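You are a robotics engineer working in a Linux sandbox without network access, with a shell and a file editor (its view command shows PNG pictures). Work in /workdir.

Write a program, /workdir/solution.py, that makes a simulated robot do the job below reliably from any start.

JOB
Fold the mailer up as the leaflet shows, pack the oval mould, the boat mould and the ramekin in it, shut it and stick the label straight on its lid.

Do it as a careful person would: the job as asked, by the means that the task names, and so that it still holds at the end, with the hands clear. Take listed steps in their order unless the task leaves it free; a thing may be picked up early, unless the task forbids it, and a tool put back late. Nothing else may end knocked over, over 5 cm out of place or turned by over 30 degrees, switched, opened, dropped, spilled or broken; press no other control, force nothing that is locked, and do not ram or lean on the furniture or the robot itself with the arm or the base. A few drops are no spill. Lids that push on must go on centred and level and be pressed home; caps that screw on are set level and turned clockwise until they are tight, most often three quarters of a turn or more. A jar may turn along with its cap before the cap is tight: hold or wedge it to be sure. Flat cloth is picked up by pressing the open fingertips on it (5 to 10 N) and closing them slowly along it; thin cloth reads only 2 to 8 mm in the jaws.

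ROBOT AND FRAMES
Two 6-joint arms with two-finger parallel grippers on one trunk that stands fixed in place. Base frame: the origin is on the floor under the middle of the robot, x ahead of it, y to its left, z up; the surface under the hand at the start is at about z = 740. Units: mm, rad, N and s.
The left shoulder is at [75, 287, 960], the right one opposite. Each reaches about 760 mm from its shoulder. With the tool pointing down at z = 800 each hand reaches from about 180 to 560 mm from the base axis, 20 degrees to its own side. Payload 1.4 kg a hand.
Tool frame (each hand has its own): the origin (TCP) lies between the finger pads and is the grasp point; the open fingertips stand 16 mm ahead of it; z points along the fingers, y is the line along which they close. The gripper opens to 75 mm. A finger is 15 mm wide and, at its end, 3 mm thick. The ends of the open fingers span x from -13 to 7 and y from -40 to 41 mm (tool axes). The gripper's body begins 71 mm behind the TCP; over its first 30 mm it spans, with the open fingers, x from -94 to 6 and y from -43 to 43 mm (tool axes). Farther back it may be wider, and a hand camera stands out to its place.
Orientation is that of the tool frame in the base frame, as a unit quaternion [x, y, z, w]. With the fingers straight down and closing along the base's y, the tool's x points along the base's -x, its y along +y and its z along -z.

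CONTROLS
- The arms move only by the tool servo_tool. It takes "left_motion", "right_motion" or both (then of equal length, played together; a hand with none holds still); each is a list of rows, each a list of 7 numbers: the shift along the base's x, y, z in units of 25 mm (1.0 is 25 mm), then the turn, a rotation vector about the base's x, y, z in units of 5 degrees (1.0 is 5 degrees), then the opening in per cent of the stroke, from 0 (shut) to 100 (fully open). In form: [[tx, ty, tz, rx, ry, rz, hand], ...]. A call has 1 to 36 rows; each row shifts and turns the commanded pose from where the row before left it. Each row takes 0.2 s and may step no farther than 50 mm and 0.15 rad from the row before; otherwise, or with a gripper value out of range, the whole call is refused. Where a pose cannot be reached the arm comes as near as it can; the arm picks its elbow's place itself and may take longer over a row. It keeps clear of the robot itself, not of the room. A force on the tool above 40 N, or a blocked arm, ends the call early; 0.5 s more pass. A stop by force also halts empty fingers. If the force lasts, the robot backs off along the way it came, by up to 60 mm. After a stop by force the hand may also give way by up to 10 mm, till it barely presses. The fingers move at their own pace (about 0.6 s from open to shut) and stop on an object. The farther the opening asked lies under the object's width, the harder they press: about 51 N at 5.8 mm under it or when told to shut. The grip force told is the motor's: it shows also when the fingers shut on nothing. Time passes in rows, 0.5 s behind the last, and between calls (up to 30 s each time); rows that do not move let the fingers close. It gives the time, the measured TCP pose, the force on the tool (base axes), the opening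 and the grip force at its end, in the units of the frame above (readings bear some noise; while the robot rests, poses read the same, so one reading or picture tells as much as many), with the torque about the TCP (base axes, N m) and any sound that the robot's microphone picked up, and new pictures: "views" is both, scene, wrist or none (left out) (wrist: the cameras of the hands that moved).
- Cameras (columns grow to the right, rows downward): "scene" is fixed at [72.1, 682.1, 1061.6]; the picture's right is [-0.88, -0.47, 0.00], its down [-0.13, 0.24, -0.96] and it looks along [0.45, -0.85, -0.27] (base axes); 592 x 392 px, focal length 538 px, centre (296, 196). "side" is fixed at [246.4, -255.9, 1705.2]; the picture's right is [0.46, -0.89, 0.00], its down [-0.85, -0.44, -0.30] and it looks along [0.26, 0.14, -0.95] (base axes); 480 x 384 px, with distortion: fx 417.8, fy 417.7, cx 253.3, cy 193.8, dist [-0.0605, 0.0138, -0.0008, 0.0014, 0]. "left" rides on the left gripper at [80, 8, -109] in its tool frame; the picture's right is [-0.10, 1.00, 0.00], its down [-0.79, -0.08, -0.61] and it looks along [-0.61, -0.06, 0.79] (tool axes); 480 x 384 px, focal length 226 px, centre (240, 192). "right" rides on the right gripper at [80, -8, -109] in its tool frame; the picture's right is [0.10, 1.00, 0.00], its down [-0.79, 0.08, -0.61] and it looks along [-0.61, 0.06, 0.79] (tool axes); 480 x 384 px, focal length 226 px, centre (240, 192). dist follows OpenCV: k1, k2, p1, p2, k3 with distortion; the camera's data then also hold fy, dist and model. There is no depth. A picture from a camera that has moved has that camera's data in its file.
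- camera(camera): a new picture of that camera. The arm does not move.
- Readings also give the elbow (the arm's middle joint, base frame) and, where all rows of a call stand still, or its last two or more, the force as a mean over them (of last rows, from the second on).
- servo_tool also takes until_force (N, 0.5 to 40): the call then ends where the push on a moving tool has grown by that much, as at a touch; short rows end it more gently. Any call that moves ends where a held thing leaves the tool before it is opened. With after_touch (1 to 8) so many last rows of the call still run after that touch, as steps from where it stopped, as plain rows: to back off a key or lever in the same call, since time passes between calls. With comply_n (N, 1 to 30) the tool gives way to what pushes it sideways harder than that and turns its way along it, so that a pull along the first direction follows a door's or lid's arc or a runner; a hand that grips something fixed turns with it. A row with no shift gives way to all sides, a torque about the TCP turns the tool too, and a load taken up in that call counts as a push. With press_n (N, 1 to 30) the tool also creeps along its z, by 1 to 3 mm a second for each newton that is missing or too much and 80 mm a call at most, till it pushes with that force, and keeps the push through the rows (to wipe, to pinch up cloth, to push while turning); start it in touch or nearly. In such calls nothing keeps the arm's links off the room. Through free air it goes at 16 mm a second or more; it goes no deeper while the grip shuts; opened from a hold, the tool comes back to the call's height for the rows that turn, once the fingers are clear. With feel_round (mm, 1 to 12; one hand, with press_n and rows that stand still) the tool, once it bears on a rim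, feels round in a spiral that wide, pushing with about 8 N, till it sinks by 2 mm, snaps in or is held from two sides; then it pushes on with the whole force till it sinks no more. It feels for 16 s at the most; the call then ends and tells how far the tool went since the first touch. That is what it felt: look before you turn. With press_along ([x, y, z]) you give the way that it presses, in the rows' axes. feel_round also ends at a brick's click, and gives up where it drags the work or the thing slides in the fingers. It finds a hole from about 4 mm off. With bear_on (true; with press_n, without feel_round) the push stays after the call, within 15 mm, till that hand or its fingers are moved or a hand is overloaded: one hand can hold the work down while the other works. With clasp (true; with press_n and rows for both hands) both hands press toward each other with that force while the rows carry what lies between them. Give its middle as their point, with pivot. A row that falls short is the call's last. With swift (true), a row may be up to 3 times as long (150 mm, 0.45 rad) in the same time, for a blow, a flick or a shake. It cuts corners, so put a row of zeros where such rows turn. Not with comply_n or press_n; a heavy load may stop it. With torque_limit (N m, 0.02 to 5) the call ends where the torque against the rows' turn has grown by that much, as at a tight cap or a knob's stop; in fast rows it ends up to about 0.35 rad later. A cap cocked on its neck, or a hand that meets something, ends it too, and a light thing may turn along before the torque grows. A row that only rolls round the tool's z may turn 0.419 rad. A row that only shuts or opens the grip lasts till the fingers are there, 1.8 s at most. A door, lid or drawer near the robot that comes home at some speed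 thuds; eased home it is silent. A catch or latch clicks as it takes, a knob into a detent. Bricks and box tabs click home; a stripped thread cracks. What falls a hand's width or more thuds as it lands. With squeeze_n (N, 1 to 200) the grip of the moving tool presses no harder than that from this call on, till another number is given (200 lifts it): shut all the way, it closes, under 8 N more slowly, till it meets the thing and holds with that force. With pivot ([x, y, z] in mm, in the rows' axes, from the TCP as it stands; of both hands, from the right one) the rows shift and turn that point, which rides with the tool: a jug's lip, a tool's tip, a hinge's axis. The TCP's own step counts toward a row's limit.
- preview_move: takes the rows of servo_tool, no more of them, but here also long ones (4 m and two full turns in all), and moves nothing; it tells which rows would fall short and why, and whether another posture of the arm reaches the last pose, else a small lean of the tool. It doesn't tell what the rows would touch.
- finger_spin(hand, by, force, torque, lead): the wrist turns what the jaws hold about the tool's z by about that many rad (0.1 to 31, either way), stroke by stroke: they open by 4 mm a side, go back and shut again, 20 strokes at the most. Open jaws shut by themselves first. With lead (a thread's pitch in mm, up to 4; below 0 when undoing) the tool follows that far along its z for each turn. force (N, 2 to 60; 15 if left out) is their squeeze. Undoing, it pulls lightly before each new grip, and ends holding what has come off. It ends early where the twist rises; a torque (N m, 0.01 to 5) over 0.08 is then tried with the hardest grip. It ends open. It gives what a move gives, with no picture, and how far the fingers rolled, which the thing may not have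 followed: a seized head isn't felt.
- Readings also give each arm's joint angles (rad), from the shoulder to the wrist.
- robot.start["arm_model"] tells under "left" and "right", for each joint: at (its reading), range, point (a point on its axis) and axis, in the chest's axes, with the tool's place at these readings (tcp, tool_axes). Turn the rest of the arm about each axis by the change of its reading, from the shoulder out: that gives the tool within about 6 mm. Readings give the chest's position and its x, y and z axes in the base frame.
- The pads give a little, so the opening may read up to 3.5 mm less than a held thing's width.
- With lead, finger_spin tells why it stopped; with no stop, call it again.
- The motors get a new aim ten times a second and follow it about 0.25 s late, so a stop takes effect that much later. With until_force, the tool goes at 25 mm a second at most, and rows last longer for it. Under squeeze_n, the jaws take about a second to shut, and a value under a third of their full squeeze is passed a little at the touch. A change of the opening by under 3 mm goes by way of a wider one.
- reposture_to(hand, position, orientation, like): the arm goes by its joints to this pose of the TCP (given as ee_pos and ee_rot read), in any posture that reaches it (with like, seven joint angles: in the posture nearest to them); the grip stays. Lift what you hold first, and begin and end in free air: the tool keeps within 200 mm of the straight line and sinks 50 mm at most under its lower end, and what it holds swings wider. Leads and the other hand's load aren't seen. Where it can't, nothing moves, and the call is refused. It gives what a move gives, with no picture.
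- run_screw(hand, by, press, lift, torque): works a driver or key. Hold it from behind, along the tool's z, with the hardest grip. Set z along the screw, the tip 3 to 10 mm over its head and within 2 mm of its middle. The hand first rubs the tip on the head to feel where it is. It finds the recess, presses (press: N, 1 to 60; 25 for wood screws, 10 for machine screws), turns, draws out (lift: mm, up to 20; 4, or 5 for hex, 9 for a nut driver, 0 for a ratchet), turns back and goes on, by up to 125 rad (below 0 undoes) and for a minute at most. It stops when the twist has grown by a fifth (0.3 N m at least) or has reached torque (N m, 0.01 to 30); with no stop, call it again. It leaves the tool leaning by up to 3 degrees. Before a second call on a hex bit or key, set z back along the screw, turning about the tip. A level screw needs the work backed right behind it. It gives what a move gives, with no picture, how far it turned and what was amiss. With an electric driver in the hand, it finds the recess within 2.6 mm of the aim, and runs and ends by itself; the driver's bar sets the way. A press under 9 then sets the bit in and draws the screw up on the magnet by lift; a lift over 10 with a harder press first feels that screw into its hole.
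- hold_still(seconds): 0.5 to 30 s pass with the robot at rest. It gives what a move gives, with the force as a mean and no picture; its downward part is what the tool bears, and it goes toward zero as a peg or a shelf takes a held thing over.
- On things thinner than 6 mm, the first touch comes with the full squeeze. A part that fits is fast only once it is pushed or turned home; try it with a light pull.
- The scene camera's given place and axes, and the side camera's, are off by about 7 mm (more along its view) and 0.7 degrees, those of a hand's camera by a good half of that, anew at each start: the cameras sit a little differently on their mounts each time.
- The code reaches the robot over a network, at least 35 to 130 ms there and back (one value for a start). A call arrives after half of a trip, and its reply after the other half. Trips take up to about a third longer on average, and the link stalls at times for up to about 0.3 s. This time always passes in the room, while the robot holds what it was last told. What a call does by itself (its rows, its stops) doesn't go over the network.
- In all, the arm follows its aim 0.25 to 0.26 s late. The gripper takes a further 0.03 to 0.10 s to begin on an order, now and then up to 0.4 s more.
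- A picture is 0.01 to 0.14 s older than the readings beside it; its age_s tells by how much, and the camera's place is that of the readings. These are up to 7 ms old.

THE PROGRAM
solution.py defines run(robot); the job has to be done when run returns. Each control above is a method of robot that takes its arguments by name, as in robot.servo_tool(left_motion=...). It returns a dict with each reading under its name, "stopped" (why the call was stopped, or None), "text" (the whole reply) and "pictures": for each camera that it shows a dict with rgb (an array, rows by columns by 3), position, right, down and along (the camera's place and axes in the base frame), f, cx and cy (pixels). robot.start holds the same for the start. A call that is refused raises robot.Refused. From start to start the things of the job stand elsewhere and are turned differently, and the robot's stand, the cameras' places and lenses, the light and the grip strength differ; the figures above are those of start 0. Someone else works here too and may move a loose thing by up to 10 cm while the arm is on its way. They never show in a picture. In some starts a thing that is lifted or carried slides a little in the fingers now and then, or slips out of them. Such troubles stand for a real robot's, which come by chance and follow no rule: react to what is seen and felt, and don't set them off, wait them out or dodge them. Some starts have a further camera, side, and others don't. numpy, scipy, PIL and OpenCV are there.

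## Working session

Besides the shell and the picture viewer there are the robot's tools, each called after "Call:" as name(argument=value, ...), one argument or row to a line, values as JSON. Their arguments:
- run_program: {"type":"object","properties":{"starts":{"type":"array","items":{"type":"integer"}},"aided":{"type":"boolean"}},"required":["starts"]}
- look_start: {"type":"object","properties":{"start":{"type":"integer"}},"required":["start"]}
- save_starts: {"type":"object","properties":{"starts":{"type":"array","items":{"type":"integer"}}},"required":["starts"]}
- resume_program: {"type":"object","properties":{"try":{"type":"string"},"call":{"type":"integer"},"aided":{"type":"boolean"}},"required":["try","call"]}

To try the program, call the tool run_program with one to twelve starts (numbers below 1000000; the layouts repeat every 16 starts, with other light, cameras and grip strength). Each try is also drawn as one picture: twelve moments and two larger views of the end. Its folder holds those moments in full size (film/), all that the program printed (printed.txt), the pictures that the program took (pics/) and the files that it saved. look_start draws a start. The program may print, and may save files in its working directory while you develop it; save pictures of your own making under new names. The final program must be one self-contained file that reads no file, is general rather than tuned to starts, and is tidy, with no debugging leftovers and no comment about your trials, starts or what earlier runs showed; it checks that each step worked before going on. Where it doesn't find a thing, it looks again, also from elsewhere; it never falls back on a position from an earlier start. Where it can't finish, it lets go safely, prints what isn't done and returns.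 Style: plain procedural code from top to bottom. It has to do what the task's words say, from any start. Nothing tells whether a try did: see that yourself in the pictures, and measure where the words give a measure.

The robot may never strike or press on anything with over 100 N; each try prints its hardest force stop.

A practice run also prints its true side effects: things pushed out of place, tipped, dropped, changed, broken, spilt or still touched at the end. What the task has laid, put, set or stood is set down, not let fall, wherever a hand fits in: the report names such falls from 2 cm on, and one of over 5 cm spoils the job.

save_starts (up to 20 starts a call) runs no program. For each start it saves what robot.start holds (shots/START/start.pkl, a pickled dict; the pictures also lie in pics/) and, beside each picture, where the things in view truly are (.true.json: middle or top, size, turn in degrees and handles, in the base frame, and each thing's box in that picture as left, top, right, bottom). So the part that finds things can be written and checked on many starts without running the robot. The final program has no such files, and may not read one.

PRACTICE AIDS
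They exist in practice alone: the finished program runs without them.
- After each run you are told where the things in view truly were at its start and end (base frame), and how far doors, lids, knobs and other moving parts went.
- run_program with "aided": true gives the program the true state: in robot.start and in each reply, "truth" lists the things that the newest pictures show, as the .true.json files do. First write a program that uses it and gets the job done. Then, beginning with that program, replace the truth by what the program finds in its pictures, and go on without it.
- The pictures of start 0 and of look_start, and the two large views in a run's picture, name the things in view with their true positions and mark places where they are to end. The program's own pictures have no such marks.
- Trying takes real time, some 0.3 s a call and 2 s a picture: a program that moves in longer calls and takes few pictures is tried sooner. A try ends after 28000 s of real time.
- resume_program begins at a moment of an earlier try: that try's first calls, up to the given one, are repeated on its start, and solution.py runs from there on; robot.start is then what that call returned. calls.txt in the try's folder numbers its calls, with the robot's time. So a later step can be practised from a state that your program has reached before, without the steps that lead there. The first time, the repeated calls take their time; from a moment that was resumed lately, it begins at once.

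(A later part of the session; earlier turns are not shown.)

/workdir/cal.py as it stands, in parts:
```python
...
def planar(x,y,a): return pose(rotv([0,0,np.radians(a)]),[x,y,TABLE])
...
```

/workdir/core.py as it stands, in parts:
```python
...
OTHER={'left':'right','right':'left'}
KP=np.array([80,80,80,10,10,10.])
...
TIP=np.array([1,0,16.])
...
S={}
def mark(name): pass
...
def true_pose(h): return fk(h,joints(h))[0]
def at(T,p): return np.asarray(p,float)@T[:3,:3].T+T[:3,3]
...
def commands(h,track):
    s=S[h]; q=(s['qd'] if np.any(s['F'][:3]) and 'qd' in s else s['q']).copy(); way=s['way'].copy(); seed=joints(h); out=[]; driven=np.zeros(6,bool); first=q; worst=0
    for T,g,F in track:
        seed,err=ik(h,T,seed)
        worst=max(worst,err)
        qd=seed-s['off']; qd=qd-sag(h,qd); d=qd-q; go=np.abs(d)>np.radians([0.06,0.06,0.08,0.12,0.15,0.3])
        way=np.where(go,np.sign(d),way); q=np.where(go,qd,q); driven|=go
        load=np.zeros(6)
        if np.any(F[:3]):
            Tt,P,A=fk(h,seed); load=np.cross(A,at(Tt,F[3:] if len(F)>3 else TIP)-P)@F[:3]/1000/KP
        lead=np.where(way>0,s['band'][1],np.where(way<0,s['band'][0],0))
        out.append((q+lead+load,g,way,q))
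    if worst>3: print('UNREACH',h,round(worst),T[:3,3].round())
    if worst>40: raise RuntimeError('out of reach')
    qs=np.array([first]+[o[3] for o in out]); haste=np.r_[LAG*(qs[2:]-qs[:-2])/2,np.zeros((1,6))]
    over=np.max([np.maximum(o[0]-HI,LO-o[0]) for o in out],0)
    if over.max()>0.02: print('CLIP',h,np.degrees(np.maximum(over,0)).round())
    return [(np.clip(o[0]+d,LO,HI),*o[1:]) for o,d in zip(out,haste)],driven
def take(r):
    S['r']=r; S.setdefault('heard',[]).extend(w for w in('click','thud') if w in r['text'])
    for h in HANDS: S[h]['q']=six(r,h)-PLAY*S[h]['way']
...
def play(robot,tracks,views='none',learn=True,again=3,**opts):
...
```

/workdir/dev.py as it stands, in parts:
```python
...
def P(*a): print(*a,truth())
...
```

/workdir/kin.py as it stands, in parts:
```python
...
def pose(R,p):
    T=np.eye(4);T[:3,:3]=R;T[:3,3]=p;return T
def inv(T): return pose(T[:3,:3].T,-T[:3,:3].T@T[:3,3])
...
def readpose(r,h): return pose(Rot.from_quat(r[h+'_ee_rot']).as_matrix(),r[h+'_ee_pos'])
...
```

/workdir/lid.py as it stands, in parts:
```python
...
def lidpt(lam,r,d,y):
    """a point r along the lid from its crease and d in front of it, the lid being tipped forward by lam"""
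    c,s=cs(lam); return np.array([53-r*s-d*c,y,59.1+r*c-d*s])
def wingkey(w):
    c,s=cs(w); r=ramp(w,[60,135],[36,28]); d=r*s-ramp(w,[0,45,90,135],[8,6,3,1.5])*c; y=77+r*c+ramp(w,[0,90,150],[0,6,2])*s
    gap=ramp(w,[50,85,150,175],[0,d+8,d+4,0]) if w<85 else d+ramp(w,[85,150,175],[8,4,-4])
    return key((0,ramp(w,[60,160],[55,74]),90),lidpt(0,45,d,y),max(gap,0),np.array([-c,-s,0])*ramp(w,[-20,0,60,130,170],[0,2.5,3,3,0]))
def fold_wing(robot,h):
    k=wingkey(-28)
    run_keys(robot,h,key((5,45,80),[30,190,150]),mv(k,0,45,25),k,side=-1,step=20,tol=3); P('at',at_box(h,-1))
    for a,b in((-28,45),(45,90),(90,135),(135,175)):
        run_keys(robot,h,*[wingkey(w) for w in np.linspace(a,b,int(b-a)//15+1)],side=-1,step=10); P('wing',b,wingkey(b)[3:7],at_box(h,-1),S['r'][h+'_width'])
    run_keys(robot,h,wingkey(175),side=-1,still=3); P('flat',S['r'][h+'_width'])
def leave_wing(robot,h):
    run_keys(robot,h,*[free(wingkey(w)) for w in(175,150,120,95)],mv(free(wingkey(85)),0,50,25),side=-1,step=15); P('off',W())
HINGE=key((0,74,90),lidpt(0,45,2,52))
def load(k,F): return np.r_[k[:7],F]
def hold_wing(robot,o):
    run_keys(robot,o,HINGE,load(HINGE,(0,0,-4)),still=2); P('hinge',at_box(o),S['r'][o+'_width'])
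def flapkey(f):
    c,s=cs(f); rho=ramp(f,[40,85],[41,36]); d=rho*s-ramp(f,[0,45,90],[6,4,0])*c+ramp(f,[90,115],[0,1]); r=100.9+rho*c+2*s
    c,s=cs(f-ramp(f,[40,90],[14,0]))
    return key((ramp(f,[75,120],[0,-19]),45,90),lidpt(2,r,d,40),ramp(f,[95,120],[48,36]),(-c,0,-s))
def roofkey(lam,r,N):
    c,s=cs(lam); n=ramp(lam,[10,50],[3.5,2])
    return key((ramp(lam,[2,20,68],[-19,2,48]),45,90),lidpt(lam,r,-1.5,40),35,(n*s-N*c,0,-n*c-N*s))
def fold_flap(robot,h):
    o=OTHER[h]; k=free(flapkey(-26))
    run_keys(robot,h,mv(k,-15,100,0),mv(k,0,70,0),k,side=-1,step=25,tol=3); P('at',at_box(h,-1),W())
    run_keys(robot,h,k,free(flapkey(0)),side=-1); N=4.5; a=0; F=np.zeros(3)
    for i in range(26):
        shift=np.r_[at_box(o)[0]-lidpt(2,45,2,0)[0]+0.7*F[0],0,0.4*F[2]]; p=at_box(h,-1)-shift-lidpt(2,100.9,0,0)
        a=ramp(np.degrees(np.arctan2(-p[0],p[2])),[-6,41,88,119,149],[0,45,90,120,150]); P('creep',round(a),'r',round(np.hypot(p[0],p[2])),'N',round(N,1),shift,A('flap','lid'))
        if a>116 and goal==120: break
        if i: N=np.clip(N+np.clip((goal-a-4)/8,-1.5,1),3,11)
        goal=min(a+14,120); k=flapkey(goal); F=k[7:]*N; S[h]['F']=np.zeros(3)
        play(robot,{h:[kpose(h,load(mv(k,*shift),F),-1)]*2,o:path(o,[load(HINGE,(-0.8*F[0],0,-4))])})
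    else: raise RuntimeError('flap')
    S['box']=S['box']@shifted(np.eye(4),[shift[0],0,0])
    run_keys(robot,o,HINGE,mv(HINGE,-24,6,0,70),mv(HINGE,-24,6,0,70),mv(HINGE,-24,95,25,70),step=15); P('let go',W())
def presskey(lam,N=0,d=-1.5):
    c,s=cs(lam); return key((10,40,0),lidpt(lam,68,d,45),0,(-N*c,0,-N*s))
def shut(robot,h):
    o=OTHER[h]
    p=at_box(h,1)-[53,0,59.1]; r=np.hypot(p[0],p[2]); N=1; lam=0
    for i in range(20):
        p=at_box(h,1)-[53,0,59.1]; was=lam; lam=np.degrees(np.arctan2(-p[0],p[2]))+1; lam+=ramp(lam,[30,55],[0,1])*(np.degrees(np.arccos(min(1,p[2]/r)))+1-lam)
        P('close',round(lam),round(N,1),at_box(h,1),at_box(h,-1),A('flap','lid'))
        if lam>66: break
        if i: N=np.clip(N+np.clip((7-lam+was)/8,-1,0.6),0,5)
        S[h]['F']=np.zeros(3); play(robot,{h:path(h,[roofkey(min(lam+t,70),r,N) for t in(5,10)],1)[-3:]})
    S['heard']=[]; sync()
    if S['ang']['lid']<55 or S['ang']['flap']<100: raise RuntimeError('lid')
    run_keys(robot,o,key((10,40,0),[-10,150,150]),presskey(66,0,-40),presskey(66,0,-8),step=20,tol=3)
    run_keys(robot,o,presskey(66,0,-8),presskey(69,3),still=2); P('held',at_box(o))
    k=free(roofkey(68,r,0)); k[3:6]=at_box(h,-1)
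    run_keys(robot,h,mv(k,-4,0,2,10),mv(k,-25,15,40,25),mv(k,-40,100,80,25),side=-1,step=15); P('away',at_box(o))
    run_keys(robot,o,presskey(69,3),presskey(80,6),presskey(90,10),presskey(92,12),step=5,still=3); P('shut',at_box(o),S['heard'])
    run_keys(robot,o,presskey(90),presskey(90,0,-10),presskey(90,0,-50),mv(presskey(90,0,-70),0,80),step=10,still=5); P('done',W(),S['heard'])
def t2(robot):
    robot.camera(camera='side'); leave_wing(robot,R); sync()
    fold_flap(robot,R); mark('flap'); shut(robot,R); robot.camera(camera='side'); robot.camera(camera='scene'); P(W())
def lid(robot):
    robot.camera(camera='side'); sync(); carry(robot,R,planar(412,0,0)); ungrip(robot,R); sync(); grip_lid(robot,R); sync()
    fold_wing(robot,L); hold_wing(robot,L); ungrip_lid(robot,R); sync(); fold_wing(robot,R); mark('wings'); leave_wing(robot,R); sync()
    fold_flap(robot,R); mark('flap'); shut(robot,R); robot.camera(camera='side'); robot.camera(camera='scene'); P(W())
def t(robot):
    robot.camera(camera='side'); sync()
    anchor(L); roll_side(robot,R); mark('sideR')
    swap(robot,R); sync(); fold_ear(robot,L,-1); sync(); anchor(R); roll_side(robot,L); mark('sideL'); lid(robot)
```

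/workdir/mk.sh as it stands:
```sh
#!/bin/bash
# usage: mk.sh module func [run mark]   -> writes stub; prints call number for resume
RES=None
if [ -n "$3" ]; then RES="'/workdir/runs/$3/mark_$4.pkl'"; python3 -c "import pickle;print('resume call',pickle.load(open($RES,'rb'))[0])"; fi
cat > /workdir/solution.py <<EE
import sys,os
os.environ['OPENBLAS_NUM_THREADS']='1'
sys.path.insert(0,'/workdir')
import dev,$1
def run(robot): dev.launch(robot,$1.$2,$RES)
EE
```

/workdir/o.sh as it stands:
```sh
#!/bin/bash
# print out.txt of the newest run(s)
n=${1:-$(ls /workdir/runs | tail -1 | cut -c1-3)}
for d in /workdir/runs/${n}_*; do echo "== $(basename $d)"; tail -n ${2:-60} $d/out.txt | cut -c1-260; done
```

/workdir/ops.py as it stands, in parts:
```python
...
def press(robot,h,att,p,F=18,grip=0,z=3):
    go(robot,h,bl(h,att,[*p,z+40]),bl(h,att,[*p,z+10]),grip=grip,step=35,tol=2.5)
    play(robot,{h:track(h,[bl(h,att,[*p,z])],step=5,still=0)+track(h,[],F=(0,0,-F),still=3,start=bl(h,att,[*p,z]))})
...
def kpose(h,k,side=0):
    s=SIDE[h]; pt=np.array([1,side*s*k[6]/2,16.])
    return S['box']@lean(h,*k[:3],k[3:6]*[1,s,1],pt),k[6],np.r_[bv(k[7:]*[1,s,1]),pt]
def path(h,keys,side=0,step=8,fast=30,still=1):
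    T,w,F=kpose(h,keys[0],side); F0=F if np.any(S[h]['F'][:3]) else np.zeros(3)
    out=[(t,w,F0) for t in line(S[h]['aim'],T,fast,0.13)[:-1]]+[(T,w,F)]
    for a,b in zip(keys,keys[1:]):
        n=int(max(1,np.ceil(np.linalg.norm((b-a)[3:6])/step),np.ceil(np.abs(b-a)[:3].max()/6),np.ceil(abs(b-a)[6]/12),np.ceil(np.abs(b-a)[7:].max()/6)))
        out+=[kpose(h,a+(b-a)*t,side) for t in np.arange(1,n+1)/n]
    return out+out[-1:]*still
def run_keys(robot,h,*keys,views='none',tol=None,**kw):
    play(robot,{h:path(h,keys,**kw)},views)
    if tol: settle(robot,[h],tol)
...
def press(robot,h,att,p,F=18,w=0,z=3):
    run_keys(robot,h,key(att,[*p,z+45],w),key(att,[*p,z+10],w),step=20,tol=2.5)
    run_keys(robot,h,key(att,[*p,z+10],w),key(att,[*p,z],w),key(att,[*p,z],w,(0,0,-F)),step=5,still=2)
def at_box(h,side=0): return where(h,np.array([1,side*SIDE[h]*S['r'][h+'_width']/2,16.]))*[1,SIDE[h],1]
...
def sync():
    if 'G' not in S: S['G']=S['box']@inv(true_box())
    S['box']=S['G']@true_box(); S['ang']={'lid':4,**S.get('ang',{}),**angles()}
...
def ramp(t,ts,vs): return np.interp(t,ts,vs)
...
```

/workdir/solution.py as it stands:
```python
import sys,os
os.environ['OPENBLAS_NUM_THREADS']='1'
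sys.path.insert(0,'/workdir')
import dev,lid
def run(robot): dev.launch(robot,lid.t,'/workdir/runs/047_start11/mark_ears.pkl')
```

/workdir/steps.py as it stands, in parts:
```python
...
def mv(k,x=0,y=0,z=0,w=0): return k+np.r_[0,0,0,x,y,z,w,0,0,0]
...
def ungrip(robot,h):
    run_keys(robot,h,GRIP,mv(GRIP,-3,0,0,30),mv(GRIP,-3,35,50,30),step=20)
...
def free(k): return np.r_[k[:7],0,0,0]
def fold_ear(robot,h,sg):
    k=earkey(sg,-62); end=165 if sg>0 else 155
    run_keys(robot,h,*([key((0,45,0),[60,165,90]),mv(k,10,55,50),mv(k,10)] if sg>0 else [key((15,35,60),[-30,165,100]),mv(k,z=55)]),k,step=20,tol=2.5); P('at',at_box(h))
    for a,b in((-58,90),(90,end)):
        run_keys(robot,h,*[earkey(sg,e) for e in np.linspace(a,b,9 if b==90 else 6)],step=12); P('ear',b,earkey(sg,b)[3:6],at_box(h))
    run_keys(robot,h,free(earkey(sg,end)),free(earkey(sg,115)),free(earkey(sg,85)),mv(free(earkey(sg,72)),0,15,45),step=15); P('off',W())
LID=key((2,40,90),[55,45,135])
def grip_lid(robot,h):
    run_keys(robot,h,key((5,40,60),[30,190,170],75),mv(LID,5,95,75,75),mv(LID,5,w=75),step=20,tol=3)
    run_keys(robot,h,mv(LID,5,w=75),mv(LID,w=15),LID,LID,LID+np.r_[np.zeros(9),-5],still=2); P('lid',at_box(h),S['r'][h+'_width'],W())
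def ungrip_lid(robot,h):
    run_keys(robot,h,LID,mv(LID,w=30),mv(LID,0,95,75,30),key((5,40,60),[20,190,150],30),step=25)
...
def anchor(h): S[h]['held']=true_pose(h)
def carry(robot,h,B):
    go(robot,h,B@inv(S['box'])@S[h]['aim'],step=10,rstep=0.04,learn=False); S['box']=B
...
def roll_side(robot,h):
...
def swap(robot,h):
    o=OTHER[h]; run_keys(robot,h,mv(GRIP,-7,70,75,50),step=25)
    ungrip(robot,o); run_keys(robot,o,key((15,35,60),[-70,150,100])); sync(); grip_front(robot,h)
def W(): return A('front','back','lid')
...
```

```bash
cd /workdir && cp lid.py lid_old.py && python3 - <<'E'
s=open('lid.py').read()
a=s.index('def wingkey'); b=s.index('def fold_wing')
s=s[:a]+'''def wingkey(w):
    c,s=cs(w); r=ramp(w,[60,135],[38,31]); d=r*s-ramp(w,[0,45,90,135],[8,6,3,1.5])*c; y=77+r*c+ramp(w,[0,90,150],[0,6,2])*s
    gap=ramp(w,[50,85,150,175],[0,d+8,d+4,0]) if w<85 else d+ramp(w,[85,150,175],[8,4,-4])
    return key((0,ramp(w,[90,165],[55,74]),90),lidpt(0,ramp(w,[110,165],[54,45]),d,y),max(gap,0),np.array([-c,-s,0])*ramp(w,[-20,0,60,130,170],[0,2.5,3,3,0]))
'''+s[b:]
a=s.index('def roofkey'); b=s.index('def fold_flap')
s=s[:a]+s[b:]
a=s.index('def presskey')
s=s[:a]+'''def presskey(lam,N=0,d=-1.5):
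    c,s=cs(lam); return key((10,40,0),lidpt(lam,62,d,45),0,(-N*c,0,-N*s))
def pinchkey(lam,w=0,N=0,r=68,d=1.5): return key((lam,ramp(lam,[0,60],[35,22]),90),lidpt(lam,r,d,35),w,(0,0,-N))
def through(h,tr,p):
    """the same track with its load acting at the box's point p"""
    return [(T,w,np.r_[F[:3],at(inv(T)@S['box'],p)]) for T,w,F in tr]
def shut(robot,h):
    o=OTHER[h]; k=load(flapkey(120),(0,0,-3)); log=lambda n:P(n,at_box(h),S['r'][h+'_width'],A('flap','lid','back','Lwing','Rwing'))
    run_keys(robot,h,k,key((-8,40,90),lidpt(2,70,25,37),30,(0,0,-5)),side=-1,step=4); log('fork')
    run_keys(robot,h,pinchkey(0,28,5,66,11),pinchkey(0,16,5,66,5),step=4); log('fork')
    run_keys(robot,h,pinchkey(0,16,5,66,5),pinchkey(0,0,5),still=3); log('flat')
    for a,b in((0,25),(25,50),(50,73)):
        play(robot,{h:through(h,path(h,[pinchkey(t,0,5) for t in np.linspace(a,b,6)]),[25,25*SIDE[h],59])}); log('turn')
    S['heard']=[]; sync(); mark('turned')
    run_keys(robot,o,key((10,40,0),[-10,150,150]),presskey(72,0,-40),presskey(72,0,-10),step=20,tol=3)
    run_keys(robot,o,presskey(72,0,-10),presskey(72,2),still=2); P('held',at_box(o))
    run_keys(robot,h,pinchkey(72),pinchkey(66,20,0,74,3),pinchkey(55,30,0,90,0)+np.r_[0,0,0,lidpt(72,92,0,0)-lidpt(55,90,0,0),0,0,0,0],step=5); log('open')
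    run_keys(robot,h,key((50,25,90),lidpt(72,125,-8,40),40),key((30,35,90),[-90,130,140],40),step=15); log('away')
    run_keys(robot,o,presskey(72,2),presskey(80,6),presskey(90,10),presskey(92,12),step=5,still=3); P('shut',at_box(o),S['heard'])
    run_keys(robot,o,presskey(90),presskey(90,0,-10),presskey(90,0,-50),mv(presskey(90,0,-70),0,80),step=10,still=5); P('done',W(),S['heard'])
def lid(robot):
    robot.camera(camera='side'); sync(); P(W(),A('Linner','Rinner','Ltop','Rtop')); carry(robot,R,planar(412,0,0)); ungrip(robot,R); sync(); grip_lid(robot,R); sync()
    fold_wing(robot,L); leave_wing(robot,L); sync(); grip_lid(robot,L); ungrip_lid(robot,R); sync(); fold_wing(robot,R); hold_wing(robot,R); ungrip_lid(robot,L); mark('wings'); t2(robot)
def t2(robot):
    robot.camera(camera='side'); sync()
    fold_flap(robot,L); mark('flap'); shut(robot,L); robot.hold_still(seconds=10); robot.camera(camera='side'); robot.camera(camera='scene'); P(W())
def t(robot):
    robot.camera(camera='side'); sync()
    anchor(L); roll_side(robot,R); mark('sideR')
    swap(robot,R); sync(); fold_ear(robot,L,-1); sync(); anchor(R); roll_side(robot,L); mark('sideL'); lid(robot)
'''
open('lid.py','w').write(s)
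E
./mk.sh lid lid 065_start11 sideL
```

```text
resume call 152
```

Call:
resume_program(
  try="065_start11",
  call=152,
  aided=true,
)

```text
start 11: the program ran to its end; ended at 477 s after 81 calls; force stops 0; side effects: none; picture: runs/066_start11/film.png
truly, at the start (base frame, mm): mailer middle [427.0, -25.0, 741.0], turned -90.0 degrees; oval mould middle [450.0, -374.0, 749.0], turned -26.0 degrees; mailer inside top [431.0, -25.0, 743.0], turned -90.0 degrees; boat mould middle [470.0, 304.0, 748.0], turned 167.0 degrees; ramekin middle [577.0, 300.0, 751.0], turned 129.0 degrees; label middle [524.0, -355.0, 815.0], turned -90.0 degrees; mailer right front ear middle [348.0, -132.0, 741.0], turned to -0.0 degrees (shut 90.0, open 0.0); mailer left front ear middle [348.0, 83.0, 741.0], turned to -0.0 degrees (shut 90.0, open 0.0); mailer right wall top middle [427.0, -174.0, 741.0], turned to -0.0 degrees (shut 90.0, open 0.0); mailer right outer wall middle [427.0, -142.0, 741.0], turned to -0.0 degrees (shut 90.0, open 0.0); mailer right inner wall middle [427.0, -206.0, 741.0], turned to -0.0 degrees (shut 90.0, open 0.0); mailer left wall top middle [427.0, 125.0, 741.0], turned to -0.0 degrees (shut 90.0, open 0.0); mailer left outer wall middle [427.0, 93.0, 741.0], turned to -0.0 degrees (shut 90.0, open 0.0); mailer left inner wall middle [427.0, 157.0, 741.0], turned to -0.0 degrees (shut 90.0, open 0.0); mailer front wall middle [347.0, -24.0, 741.0], turned to -0.0 degrees (shut 90.0, open 0.0); mailer right back ear middle [506.0, -132.0, 741.0], turned to 0.0 degrees (shut 90.0, open 0.0)
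truly, at the end (base frame, mm): mailer middle [502.0, 51.0, 742.0], turned -95.0 degrees; oval mould middle [450.0, -374.0, 749.0], turned -26.0 degrees; mailer inside top [506.0, 51.0, 743.0], turned -95.0 degrees; boat mould middle [470.0, 304.0, 748.0], turned 167.0 degrees; ramekin middle [577.0, 300.0, 751.0], turned 129.0 degrees; label middle [524.0, -355.0, 815.0], turned -90.0 degrees; mailer right lid wing middle [507.0, -22.0, 838.0], turned to 103.3 degrees (shut 90.0, open 0.0); mailer right wall top middle [494.0, -34.0, 799.0], turned to 94.8 degrees (shut 90.0, open 0.0); mailer tuck flap middle [489.0, 53.0, 896.0], turned to 55.2 degrees (shut 90.0, open 0.0); mailer left lid wing middle [521.0, 122.0, 838.0], turned to 103.1 degrees (shut 90.0, open 0.0); mailer right outer wall middle [494.0, -37.0, 771.0], turned to 89.6 degrees (shut 90.0, open 0.0); mailer right inner wall middle [494.0, -30.0, 771.0], turned to 84.4 degrees (shut 90.0, open 0.0); mailer left wall top middle [510.0, 136.0, 799.0], turned to 94.4 degrees (shut 90.0, open 0.0); mailer right back ear middle [522.0, -36.0, 769.0], turned to 89.5 degrees (shut 90.0, open 0.0); mailer left front ear middle [482.0, 139.0, 769.0], turned to 89.5 degrees (shut 90.0, open 0.0); mailer lid middle [533.0, 48.0, 846.0], turned to 21.6 degrees (shut 90.0, open 0.0)
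truly, parts that move: mailer right front ear turns from 90 (shut) to 0 (open) degrees: -0 at the start, -0 to 89.6 on the way, 89.4 at the end; mailer left front ear turns from 90 (shut) to 0 (open) degrees: -0 at the start, -41.8 to 163.6 on the way, 89.5 at the end; mailer right wall top turns from 90 (shut) to 0 (open) degrees: -0 at the start, -0 to 98.9 on the way, 94.8 at the end; mailer right outer wall turns from 90 (shut) to 0 (open) degrees: -0 at the start, -0 to 90.1 on the way, 89.6 at the end; mailer right inner wall turns from 90 (shut) to 0 (open) degrees: -0 at the start, -0 to 108.5 on the way, 84.4 at the end; mailer left wall top turns from 90 (shut) to 0 (open) degrees: -0 at the start, -0 to 98.8 on the way, 94.4 at the end; mailer left outer wall turns from 90 (shut) to 0 (open) degrees: -0 at the start, -0 to 90.4 on the way, 89.6 at the end; mailer left inner wall turns from 90 (shut) to 0 (open) degrees: -0 at the start, -0 to 106.9 on the way, 84.9 at the end
```

```bash
cd /workdir && ./o.sh "" 100 | cut -c1-170
```

```text
== 066_start11
153 front=90.8 back~? lid~? Linner~? Rinner=84.7 Ltop=94.8 Rtop=94.6 Lfear=89 Louter=90 Ltop=95 Rbear=89 Rfear=89 Rinner=85 Router=90 Rtop=95 front=91 @[402.0, -3.0, 742.
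160 lid [ 54.1  44.1 130.6] 1.9 front~90.8 back~? lid=4.4 Lbear=89 Linner=84 lid=4 @[400.0, 8.0, 742.0] 2 t0
165 at [ 79.3 111.2 102.7]  @[400.0, 8.0, 741.0] 2 t0
166 wing 45 [ 30.4 106.  113.1   0. ] [ 32.2 104.8 106.5] 0.0 Lwing=37 lid=3 @[398.0, 8.0, 741.0] 3 t0
167 wing 90 [ 17.8  83.  113.1  42.9] [ 14.9  77.2 100.3] 42.7 Lwing=97 @[397.0, 8.0, 741.0] 3 t0
168 wing 135 [ 30.   57.2 109.   27.9] [30.8 55.1 99.2] 27.8 Lwing=143 back=88 @[398.0, 8.0, 742.0] 2 t0
169 wing 175 [ 48.8  46.3 104.1   0.2] [47.  49.  98.1] 6.0 Lwing=172 @[401.0, 8.0, 742.0] 3 t0
170 flat 5.9  @[400.0, 7.0, 741.0] 3 t0
171 off front~90.8 back=89.1 lid=2.0 Lwing=96 @[400.0, 8.0, 741.0] 2 t0
175 lid [ 48.2  43.7 128.1] 7.2 front~90.8 back=89.1 lid=2.4 Lwing=172 @[401.0, 9.0, 742.0] 2 t0
179 at [ 77.2 110.7 111.1]  @[403.0, 8.0, 741.0] 3 t0
180 wing 45 [ 30.4 106.  113.1   0. ] [ 34.1 107.7 114.9] 0.0 Rwing=27 @[400.0, 8.0, 742.0] 2 t0
181 wing 90 [ 17.8  83.  113.1  42.9] [ 17.5  81.  113.8] 42.6 Rwing=92 @[401.0, 8.0, 741.0] 2 t0
182 wing 135 [ 30.   57.2 109.   27.9] [ 34.1  53.6 113.4] 27.7 Rwing=146 @[405.0, 7.0, 741.0] 5 t0
183 wing 175 [ 48.8  46.3 104.1   0.2] [ 49.2  45.8 112.9] 5.8 Rwing=172 @[408.0, 9.0, 741.0] 3 t0
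184 flat 5.8  @[408.0, 10.0, 742.0] 3 t0
185 hinge [ 53.3  47.7 111.2] 5.8  @[408.0, 10.0, 742.0] 4 t0
186 MARK wings
192 at [ 71.5  41.7 185.6] front~90.8 back=89.4 lid=2.6 Lwing=104 @[411.0, 12.0, 742.0] 2 t0
193 creep 0 r 37 N 4.5 [-0.9  0.   0. ] flap=1.4 lid=2.5  @[411.0, 12.0, 742.0] 2 t0
194 creep 26 r 35 N 4.5 [-0.1  0.  -0. ] flap=17.0 lid=4.7 flap=17 lid=5 @[411.0, 14.0, 743.0] 3 t2
195 creep 25 r 36 N 3.0 [ 1.1  0.  -0.5] flap=17.7 lid=4.7  @[411.0, 14.0, 743.0] 3 t2
196 creep 26 r 34 N 4.0 [ 0.7  0.  -0.7] flap=18.5 lid=4.9  @[412.0, 14.0, 743.0] 3 t2
197 creep 49 r 34 N 5.0 [-0.1  0.  -0.9] flap=41.9 lid=4.0 flap=42 @[412.0, 15.0, 742.0] 4 t1
198 creep 56 r 35 N 3.5 [ 1.2  0.  -1.1] flap=52.8 lid=4.0 flap=53 @[412.0, 15.0, 742.0] 4 t1
199 creep 65 r 27 N 3.8 [ 1.2  0.  -1.4] flap=65.2 lid=4.2 flap=65 @[412.0, 15.0, 742.0] 4 t1
200 creep 71 r 24 N 3.9 [ 1.4  0.  -1.5] flap=70.4 lid=4.2 flap=70 @[412.0, 15.0, 742.0] 4 t1
201 creep 93 r 33 N 4.5 [ 2.1  0.  -1.8] flap=93.8 lid=5.1 flap=94 @[412.0, 15.0, 743.0] 4 t2
202 creep 98 r 39 N 3.0 [ 4.1  0.  -1.1] flap=95.3 lid=5.7  @[412.0, 16.0, 744.0] 3 t3
203 creep 98 r 33 N 3.7 [ 3.6  0.  -1.4] flap=96.8 lid=5.8 flap=97 @[412.0, 16.0, 744.0] 3 t3
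204 creep 101 r 36 N 4.7 [ 4.3  0.  -1.7] flap=99.6 lid=6.4 flap=100 lid=6 @[411.0, 16.0, 745.0] 3 t4
205 creep 108 r 33 N 5.6 [ 4.6  0.  -2. ] flap=104.7 lid=8.9 flap=105 lid=9 @[410.0, 18.0, 747.0] 1 t7
206 creep 112 r 29 N 6.0 [ 4.3  0.  -2.1] flap=107.1 lid=9.5 flap=107 @[409.0, 18.0, 748.0] 1 t8
207 creep 112 r 30 N 6.5 [ 4.6  0.  -2.3] flap=108.5 lid=9.8  @[409.0, 18.0, 748.0] 0 t8
208 creep 114 r 28 N 7.0 [ 4.3  0.  -2.4] flap=109.1 lid=10.5 flap=109 lid=10 @[408.0, 19.0, 749.0] 0 t9
209 creep 115 r 29 N 7.3 [ 4.4  0.  -2.5] flap=109.3 lid=10.6  @[408.0, 19.0, 749.0] 0 t9
210 creep 114 r 28 N 7.4 [ 4.5  0.  -2.6] flap=109.5 lid=10.6  @[408.0, 19.0, 749.0] 0 t9
211 creep 114 r 28 N 7.7 [ 4.9  0.  -2.7] flap=109.7 lid=10.7  @[408.0, 19.0, 749.0] 0 t9
212 STOP stopped in row 2 (left hand): the held thing left the tool; the comman
213 creep 119 r 25 N 8.0 [-0.7  0.  -2.8] flap=111.0 lid=7.8 flap=111 lid=8 @[407.0, 20.0, 747.0] -1 t6
214 STOP stopped in row 4 (left hand): the held thing left the tool; the comman
215 let go front~90.8 back=89.3 lid=9.5 Rwing=108 flap=116 lid=10 @[419.0, 23.0, 749.0] -5 t8
215 MARK flap
216 fork [ 32.8  37.3 134. ] 31.7 flap=115.8 lid=14.3 back=89.4 Lwing=103.4 Rwing=107.6 lid=14 @[418.0, 23.0, 741.0] -5 t0
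217 STOP stopped in row 5 (left hand): the held thing left the tool; the comman
218 fork [ 38.9  39.2 121.7] 16.1 flap=73.5 lid=47.5 back~89.4 Lwing=103.3 Rwing=103.3 Rwing=103 flap=74 lid=48 @[469.0, 21.0, 741.0] -6 t0
219 flat [ 39.3  39.3 120. ] 0.0 flap=68.6 lid=52.9 back~89.4 Lwing=103.2 Rwing=103.3 flap=69 lid=53 @[472.0, 21.0, 741.0] -7 t0
220 turn [  8.2  46.9 105. ] 0.0 flap=68.7 lid=27.8 back~89.4 Lwing=103.2 Rwing=103.2 lid=28 @[487.0, 22.0, 741.0] -11 t0
221 turn [-25.   55.9  54. ] 0.0 flap=68.7 lid~27.8 back~89.4 Lwing=103.2 Rwing=103.2  @[487.0, 22.0, 741.0] -11 t0
222 NOTE left hand out of reach, approached as far as the arm can row 7 (row 7: the arm would meet the robot's body; short by 15.0 mm and 0.035 rad)
222 turn [-15.8  41.9  51.9] 0.0 flap=68.7 lid~27.8 back~89.4 Lwing=103.2 Rwing=103.2  @[487.0, 22.0, 741.0] -11 t0
222 MARK turned
226 held [-16.8  48.3  60.4] back=91 @[501.0, 53.0, 741.0] -5 t0
227 open [ -8.9  21.7 125.6] 30.5 flap=56.4 lid=16.0 back~91.3 Lwing=103.1 Rwing=103.4 flap=56 lid=16 @[502.0, 53.0, 742.0] -6 t0
228 away [-71.2 121.1 175.5] 40.6 flap=55.1 lid=21.3 back~91.3 Lwing=103.1 Rwing=103.4 lid=21 @[502.0, 52.0, 741.0] -6 t0
229 shut [-17.8  45.3  51.9] []  @[502.0, 52.0, 741.0] -6 t0
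230 done front~90.8 back~91.3 lid~21.6 []  @[502.0, 51.0, 742.0] -5 t0
233 front~90.8 back~91.3 lid=21.6  @[502.0, 51.0, 742.0] -5 t0
233 MARK end
233 END real 165 cpu 4 sim None
```

```bash
cd /workdir && for n in 052 053 054 055 057 058 059 060 061 062 063 064; do echo $n $(grep -oE '^[0-9]+ |[LR]wing=[0-9-]+|MARK [a-z]+| flap=[0-9]+( |$)' runs/${n}_start11/out.txt | tr '\n' ' ' | sed -E 's/([0-9]+  )+([0-9]+  )/\2/g; s/  / /g' | sed 's/.*MARK sideL//' | cut -c1-900); done
```

```text
052 172 Lwing=172 Rwing=97 178 flap=179 flap=182 flap=183 flap=184 flap=185 flap=186 flap=187 flap=189 Lwing=105 flap=189 MARK flap 190 Lwing=103 198 MARK end 198
053 112 MARK overright 119 Rwing=-2 121 MARK side 137 MARK overleft 146 MARK side 153 Lwing=20 154 Lwing=81 155 Lwing=139 156 Lwing=172 161 Rwing=29 162 Rwing=87 163 Rwing=136 164 Rwing=172 165 MARK wings 166 Rwing=97 170 flap=171 flap=174 flap=177 flap=180 flap=181 flap=183 Lwing=106 flap=183 MARK flap 184 Lwing=103 192 MARK end 192
054 112 MARK overright 123 MARK side 138 MARK overleft 150 MARK side 158 Lwing=24 159 Lwing=86 160 Lwing=145 161 Lwing=172 166 Rwing=33 167 Rwing=92 168 Rwing=139 169 Rwing=172 170 MARK wings 171 Rwing=96 175 flap=176 flap=177 flap=178 flap=186 Lwing=106 flap=186 MARK flap 187 Lwing=104 flap=188 flap=189 flap=190 flap=191 flap=196 MARK end 196
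055 112 MARK overright 128 MARK side 147 MARK overleft 155 MARK side 166 Lwing=38 167 Lwing=93 168 Lwing=149 169 Lwing=172 178 Rwing=29 179 Rwing=90 180 Rwing=143 181 Rwing=172 182 MARK wings 183 Rwing=96 190 flap=193 flap=194 flap=195 flap=196 flap=197 flap=198 flap=199 flap=200 flap=202 Lwing=156 flap=202 MARK flap 203 Lwing=144 flap=205 flap=206 flap=207 flap=208 flap=209 Lwing=103 flap=211 MARK end 211
057 125 MARK end 125
058 122 MARK end 122
059 112 MARK overright 126 Rwing=-2 128 MARK side 147 MARK overleft 188 MARK side 196 Lwing=35 197 Lwing=89 198 Lwing=138 199 Lwing=172 204 Rwing=30 205 Rwing=90 206 Rwing=135 207 Rwing=172 208 MARK wings 209 Rwing=96 215 flap=216 flap=218 flap=219 flap=220 flap=221 flap=223 flap=224 Lwing=104 224 MARK flap 225 flap=226 flap=227 flap=228 flap=233 flap=235 flap=236 flap=238 MARK end 238
060 112 MARK overright 130 Rwing=-2 132 MARK side 148 MARK overleft 167 MARK side 174 Lwing=36 175 Lwing=90 176 Lwing=146 177 Lwing=172 182 Rwing=35 183 Rwing=92 184 Rwing=135 185 Rwing=172 186 MARK wings 187 Rwing=96 192 flap=193 flap=195 flap=197 flap=199 flap=200 flap=202 Lwing=104 202 MARK flap 211 flap=215 MARK end 215
061 188 MARK end 188
062 112 MARK overright 124 Rwing=-2 126 MARK side 145 MARK overleft 155 MARK side 164 Lwing=44 165 Lwing=91 166 Lwing=142 167 Lwing=172 174 Rwing=30 175 Rwing=90 176 Rwing=137 177 Rwing=172 178 MARK wings 179 Rwing=96 183 flap=185 flap=188 flap=189 flap=190 flap=191 flap=192 flap=195 flap=202 flap=206 flap=207 MARK end 207
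063 112 MARK overright 120 Rwing=-2 122 MARK side 140 MARK overleft 150 MARK side 161 Lwing=27 162 Lwing=86 163 Lwing=139 164 Lwing=172 170 Rwing=34 171 Rwing=91 172 Rwing=135 173 Rwing=172 174 MARK wings 175 Rwing=96 180 flap=181 flap=182 flap=183 flap=184 flap=185 flap=186 flap=187 flap=188 flap=189 Lwing=120 189 MARK flap 192 flap=193 flap=194 flap=197 Lwing=103 198 flap=199 flap=200 flap=202 MARK end 202
064 112 MARK overright 120 Rwing=-2 122 MARK side 139 MARK overleft 157 MARK side 167 Lwing=39 168 Lwing=92 169 Lwing=143 170 Lwing=172 175 Rwing=32 176 Rwing=90 177 Rwing=140 178 Rwing=172 179 MARK wings 180 Rwing=96 184 flap=185 flap=186 flap=187 flap=188 flap=189 flap=190 flap=191 flap=192 flap=195 flap=198 flap=199 flap=202 flap=203 flap=204 flap=205 flap=207 Lwing=158 flap=207 MARK flap 209 Lwing=154 flap=211 Lwing=156 flap=216 Lwing=158 flap=219 MARK end 219
```

```bash
cd /workdir && python3 - <<'E'
s=open('lid.py').read()
a=s.index('def fold_wing'); b=s.index('def leave_wing')
s=s[:a]+'''def against(o,base,tr,share=0.9):
    """a track for the holding hand that takes up the loads of the other's track"""
    T,w,F=kpose(o,base)
    return [(T,w,np.r_[F[:3]-share*f[:3],at(inv(T)@t,f[3:] if len(f)>3 else TIP)*[1,1,1]]) for t,_,f in tr]
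def fold_wing(robot,h,base=None):
    k=wingkey(-28); o=OTHER[h]
    run_keys(robot,h,key((5,45,80),[30,190,150]),mv(k,0,45,25),k,side=-1,step=20,tol=3); P('at',at_box(h,-1))
    for a,b in((-28,45),(45,90),(90,135),(135,175)):
        tr=path(h,[wingkey(w) for w in np.linspace(a,b,int(b-a)//15+1)],side=-1,step=10)
        T,w,F=kpose(o,base); hold=[(T,w,np.r_[F[:3]-0.9*f[:3],TIP,np.cross(at(t,f[3:] if len(f)>3 else TIP)-at(T,TIP),-0.9*f[:3])]) for t,_,f in tr]
        play(robot,{h:tr,o:hold}); P('wing',b,wingkey(b)[3:7],at_box(h,-1),S['r'][h+'_width'],at_box(o))
'''+s[b:]
a=s.index('def against'); b=s.index('def fold_wing'); s=s[:a]+s[b:]
a=s.index('def presskey'); b=s.index('def lid(')
s=s[:a]+'''def roofkey(lam):
    c,s=cs(lam); n=ramp(lam,[0,40,70,92],[0.3,1.5,2,8]); N=ramp(lam,[66,72],[3.3,0])
    return key((ramp(lam,[2,20,68,73,80,92],[-19,0,46,25,10,5]),45,90),lidpt(lam,69,-1.5,40),ramp(lam,[68,73,80,90],[35,38,50,60]),(N*s-n*c,0,-N*c-n*s))
def shut(robot,h):
    o=OTHER[h]; log=lambda n:P(n,at_box(h,1),at_box(h,-1),S['r'][h+'_width'],A('flap','lid','back','Lwing','Rwing'),S['heard'])
    sync(); log('start'); press(robot,o,(10,45,0),[0,85.5],10,z=61); P('strip',at_box(o)); sync(); S['heard']=[]
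    for a,b in((4,20),(20,36),(36,52),(52,60),(60,68),(68,73),(73,80),(80,92)):
        run_keys(robot,h,*[roofkey(t) for t in np.linspace(a,b,4)],side=1); log(b)
    run_keys(robot,h,roofkey(92),side=1,still=15); log('home')
    for t in(88,84,78,70): run_keys(robot,h,free(roofkey(92))+np.r_[0,0,0,lidpt(t,69,-3,40)-roofkey(92)[3:6],0,0,0,0],side=1,still=3); log(t)
    run_keys(robot,h,key((10,45,90),[-30,120,150],40))
'''+'''def fresh(robot,h):
    r=robot.last; p=np.array(r[h+'_ee_pos'])+[0,0,15]
    take(robot.reposture_to(hand=h,position=list(p),orientation=list(r[h+'_ee_rot']),like=list(r[h+'_joint angles'])))
    S[h].update(Tc=pose(readpose(r,h)[:3,:3],p),aim=true_pose(h),way=np.zeros(6))
def lid(robot):
    robot.camera(camera='side'); fresh(robot,L); sync(); carry(robot,R,planar(412,10,0)); ungrip(robot,R); sync(); grip_lid(robot,R); sync()
    fold_wing(robot,L,load(LID,(0,0,-5))); hold_wing(robot,L); ungrip_lid(robot,R); sync(); fold_wing(robot,R,load(HINGE,(0,0,-6))); leave_wing(robot,R); mark('wings'); t2(robot)
def t2(robot):
    robot.camera(camera='side'); sync()
    fold_flap(robot,R); mark('flap'); shut(robot,R); robot.hold_still(seconds=10); robot.camera(camera='side'); robot.camera(camera='scene'); P(W())
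'''+s[s.index('def t(robot)'):]
open('lid.py','w').write(s)
s=open('core.py').read()
s=s.replace("load=np.cross(A,at(Tt,F[3:] if len(F)>3 else TIP)-P)@F[:3]/1000/KP","load=(np.cross(A,at(Tt,F[3:6] if len(F)>3 else TIP)-P)@F[:3]+(A@F[6:] if len(F)>6 else 0))/1000/KP")
open('core.py','w').write(s)
E
./mk.sh lid lid 065_start11 sideL
```

```text
resume call 152
```

Call:
resume_program(
  try="065_start11",
  call=152,
  aided=true,
)

```text
start 11: the program ran to its end; ended at 328 s after 1 calls; force stops 0; side effects: sb box front is still touched; picture: runs/067_start11/film.png
truly, at the start (base frame, mm): mailer middle [427.0, -25.0, 741.0], turned -90.0 degrees; oval mould middle [450.0, -374.0, 749.0], turned -26.0 degrees; mailer inside top [431.0, -25.0, 743.0], turned -90.0 degrees; boat mould middle [470.0, 304.0, 748.0], turned 167.0 degrees; ramekin middle [577.0, 300.0, 751.0], turned 129.0 degrees; label middle [524.0, -355.0, 815.0], turned -90.0 degrees; mailer right front ear middle [348.0, -132.0, 741.0], turned to -0.0 degrees (shut 90.0, open 0.0); mailer left front ear middle [348.0, 83.0, 741.0], turned to -0.0 degrees (shut 90.0, open 0.0); mailer right wall top middle [427.0, -174.0, 741.0], turned to -0.0 degrees (shut 90.0, open 0.0); mailer right outer wall middle [427.0, -142.0, 741.0], turned to -0.0 degrees (shut 90.0, open 0.0); mailer right inner wall middle [427.0, -206.0, 741.0], turned to -0.0 degrees (shut 90.0, open 0.0); mailer left wall top middle [427.0, 125.0, 741.0], turned to -0.0 degrees (shut 90.0, open 0.0); mailer left outer wall middle [427.0, 93.0, 741.0], turned to -0.0 degrees (shut 90.0, open 0.0); mailer left inner wall middle [427.0, 157.0, 741.0], turned to -0.0 degrees (shut 90.0, open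 0.0); mailer front wall middle [347.0, -24.0, 741.0], turned to -0.0 degrees (shut 90.0, open 0.0); mailer right back ear middle [506.0, -132.0, 741.0], turned to 0.0 degrees (shut 90.0, open 0.0)
truly, at the end (base frame, mm): mailer middle [402.0, -3.0, 742.0], turned -89.0 degrees; oval mould middle [450.0, -374.0, 749.0], turned -26.0 degrees; mailer inside top [406.0, -3.0, 743.0], turned -89.0 degrees; boat mould middle [470.0, 304.0, 748.0], turned 167.0 degrees; ramekin middle [577.0, 300.0, 751.0], turned 129.0 degrees; label middle [524.0, -355.0, 815.0], turned -90.0 degrees; mailer right inner wall middle [404.0, -85.0, 771.0], turned to 84.7 degrees (shut 90.0, open 0.0); mailer front wall middle [351.0, -4.0, 770.0], turned to 90.8 degrees (shut 90.0, open 0.0); mailer right wall top middle [404.0, -88.0, 799.0], turned to 94.6 degrees (shut 90.0, open 0.0); mailer right outer wall middle [404.0, -92.0, 771.0], turned to 89.5 degrees (shut 90.0, open 0.0); mailer left wall top middle [400.0, 82.0, 799.0], turned to 94.8 degrees (shut 90.0, open 0.0); mailer right back ear middle [435.0, -88.0, 771.0], turned to 89.4 degrees (shut 90.0, open 0.0); mailer left lid wing middle [461.0, 96.0, 849.0], turned to -1.4 degrees (shut 90.0, open 0.0); mailer left front ear middle [372.0, 81.0, 769.0], turned to 89.4 degrees (shut 90.0, open 0.0); mailer left outer wall middle [400.0, 85.0, 771.0], turned to 89.5 degrees (shut 90.0, open 0.0); mailer left inner wall middle [401.0, 78.0, 771.0], turned to 84.5 degrees (shut 90.0, open 0.0)
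truly, parts that move: mailer right front ear turns from 90 (shut) to 0 (open) degrees: -0 at the start, -0 to -0 on the way, -0 at the end; mailer left front ear turns from 90 (shut) to 0 (open) degrees: -0 at the start, -0 to 89.4 on the way, 89.4 at the end; mailer right wall top turns from 90 (shut) to 0 (open) degrees: -0 at the start, -0 to 94.6 on the way, 94.6 at the end; mailer right outer wall turns from 90 (shut) to 0 (open) degrees: -0 at the start, -0 to 89.5 on the way, 89.5 at the end; mailer right inner wall turns from 90 (shut) to 0 (open) degrees: -0 at the start, -0 to 84.7 on the way, 84.7 at the end; mailer left wall top turns from 90 (shut) to 0 (open) degrees: -0 at the start, -0 to 94.8 on the way, 94.8 at the end; mailer left outer wall turns from 90 (shut) to 0 (open) degrees: -0 at the start, -0 to 89.5 on the way, 89.5 at the end; mailer left inner wall turns from 90 (shut) to 0 (open) degrees: -0 at the start, -0 to 84.5 on the way, 84.5 at the end
```

```bash
cd /workdir && ./o.sh "" 100 | cut -c1-190
```

```text
== 067_start11
153 Traceback (most recent call last):
  File "/workdir/dev.py", line 20, in launch
    try: fn(robot)
         ~~^^^^^^^
  File "/workdir/lid.py", line 56, in lid
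    robot.camera(camera='side'); fresh(robot,L); sync(); carry(robot,R,planar(412,10,0)); ungrip(robot,R); sync(); grip_lid(robot,R); sync()
                                 ~~~~~^^^^^^^^^
  File "/workdir/lid.py", line 52, in fresh
    r=robot.last; p=np.array(r[h+'_ee_pos'])+[0,0,15]
                             ~^^^^^^^^^^^^^
KeyError: 'left_ee_pos'

153 MARK end
153 END real 1 cpu 1 sim None
```

```bash
cd /workdir && sed -i "s/r=robot.last; p=np.array/r=robot.hold_still(seconds=0.5); p=np.array/" lid.py && ./mk.sh lid lid 065_start11 sideL
```

```text
resume call 152
```

Call:
resume_program(
  try="065_start11",
  call=152,
  aided=true,
)

```text
start 11: the program ran to its end; ended at 455 s after 72 calls; force stops 0; side effects: sb box left side is still touched; sb box left roll is still touched; picture: runs/068_start11/film.png
truly, at the start (base frame, mm): mailer middle [427.0, -25.0, 741.0], turned -90.0 degrees; oval mould middle [450.0, -374.0, 749.0], turned -26.0 degrees; mailer inside top [431.0, -25.0, 743.0], turned -90.0 degrees; boat mould middle [470.0, 304.0, 748.0], turned 167.0 degrees; ramekin middle [577.0, 300.0, 751.0], turned 129.0 degrees; label middle [524.0, -355.0, 815.0], turned -90.0 degrees; mailer right front ear middle [348.0, -132.0, 741.0], turned to -0.0 degrees (shut 90.0, open 0.0); mailer left front ear middle [348.0, 83.0, 741.0], turned to -0.0 degrees (shut 90.0, open 0.0); mailer right wall top middle [427.0, -174.0, 741.0], turned to -0.0 degrees (shut 90.0, open 0.0); mailer right outer wall middle [427.0, -142.0, 741.0], turned to -0.0 degrees (shut 90.0, open 0.0); mailer right inner wall middle [427.0, -206.0, 741.0], turned to -0.0 degrees (shut 90.0, open 0.0); mailer left wall top middle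 [427.0, 125.0, 741.0], turned to -0.0 degrees (shut 90.0, open 0.0); mailer left outer wall middle [427.0, 93.0, 741.0], turned to -0.0 degrees (shut 90.0, open 0.0); mailer left inner wall middle [427.0, 157.0, 741.0], turned to -0.0 degrees (shut 90.0, open 0.0); mailer front wall middle [347.0, -24.0, 741.0], turned to -0.0 degrees (shut 90.0, open 0.0); mailer right back ear middle [506.0, -132.0, 741.0], turned to 0.0 degrees (shut 90.0, open 0.0)
truly, at the end (base frame, mm): mailer middle [360.0, 42.0, 742.0], turned -138.0 degrees; oval mould middle [450.0, -374.0, 749.0], turned -26.0 degrees; mailer inside top [363.0, 39.0, 743.0], turned -138.0 degrees; boat mould middle [470.0, 304.0, 748.0], turned 167.0 degrees; ramekin middle [577.0, 300.0, 751.0], turned 129.0 degrees; label middle [524.0, -355.0, 815.0], turned -90.0 degrees; mailer left wall top middle [424.0, 99.0, 799.0], turned to 94.5 degrees (shut 90.0, open 0.0); mailer left front ear middle [405.0, 120.0, 769.0], turned to 89.5 degrees (shut 90.0, open 0.0); mailer left lid wing middle [442.0, 98.0, 833.0], turned to -12.9 degrees (shut 90.0, open 0.0); mailer left outer wall middle [427.0, 101.0, 771.0], turned to 89.6 degrees (shut 90.0, open 0.0); mailer left inner wall middle [421.0, 96.0, 771.0], turned to 84.8 degrees (shut 90.0, open 0.0); mailer lid middle [367.0, 35.0, 829.0], turned to 53.0 degrees (shut 90.0, open 0.0); mailer front wall middle [327.0, 80.0, 771.0], turned to 90.8 degrees (shut 90.0, open 0.0); mailer right lid wing middle [301.0, -7.0, 812.0], turned to 90.4 degrees (shut 90.0, open 0.0); mailer tuck flap middle [327.0, 81.0, 873.0], turned to 0.5 degrees (shut 90.0, open 0.0); mailer right wall top middle [297.0, -14.0, 800.0], turned to 94.4 degrees (shut 90.0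, open 0.0)
truly, parts that move: mailer right front ear turns from 90 (shut) to 0 (open) degrees: -0 at the start, -0 to -0 on the way, -0 at the end; mailer left front ear turns from 90 (shut) to 0 (open) degrees: -0 at the start, -0 to 89.5 on the way, 89.5 at the end; mailer right wall top turns from 90 (shut) to 0 (open) degrees: -0 at the start, -0 to 94.6 on the way, 94.4 at the end; mailer right outer wall turns from 90 (shut) to 0 (open) degrees: -0 at the start, -0 to 89.5 on the way, 89.5 at the end; mailer right inner wall turns from 90 (shut) to 0 (open) degrees: -0 at the start, -0 to 84.9 on the way, 84.9 at the end; mailer left wall top turns from 90 (shut) to 0 (open) degrees: -0 at the start, -0 to 94.8 on the way, 94.5 at the end; mailer left outer wall turns from 90 (shut) to 0 (open) degrees: -0 at the start, -0 to 89.9 on the way, 89.6 at the end; mailer left inner wall turns from 90 (shut) to 0 (open) degrees: -0 at the start, -0 to 84.8 on the way, 84.8 at the end
```

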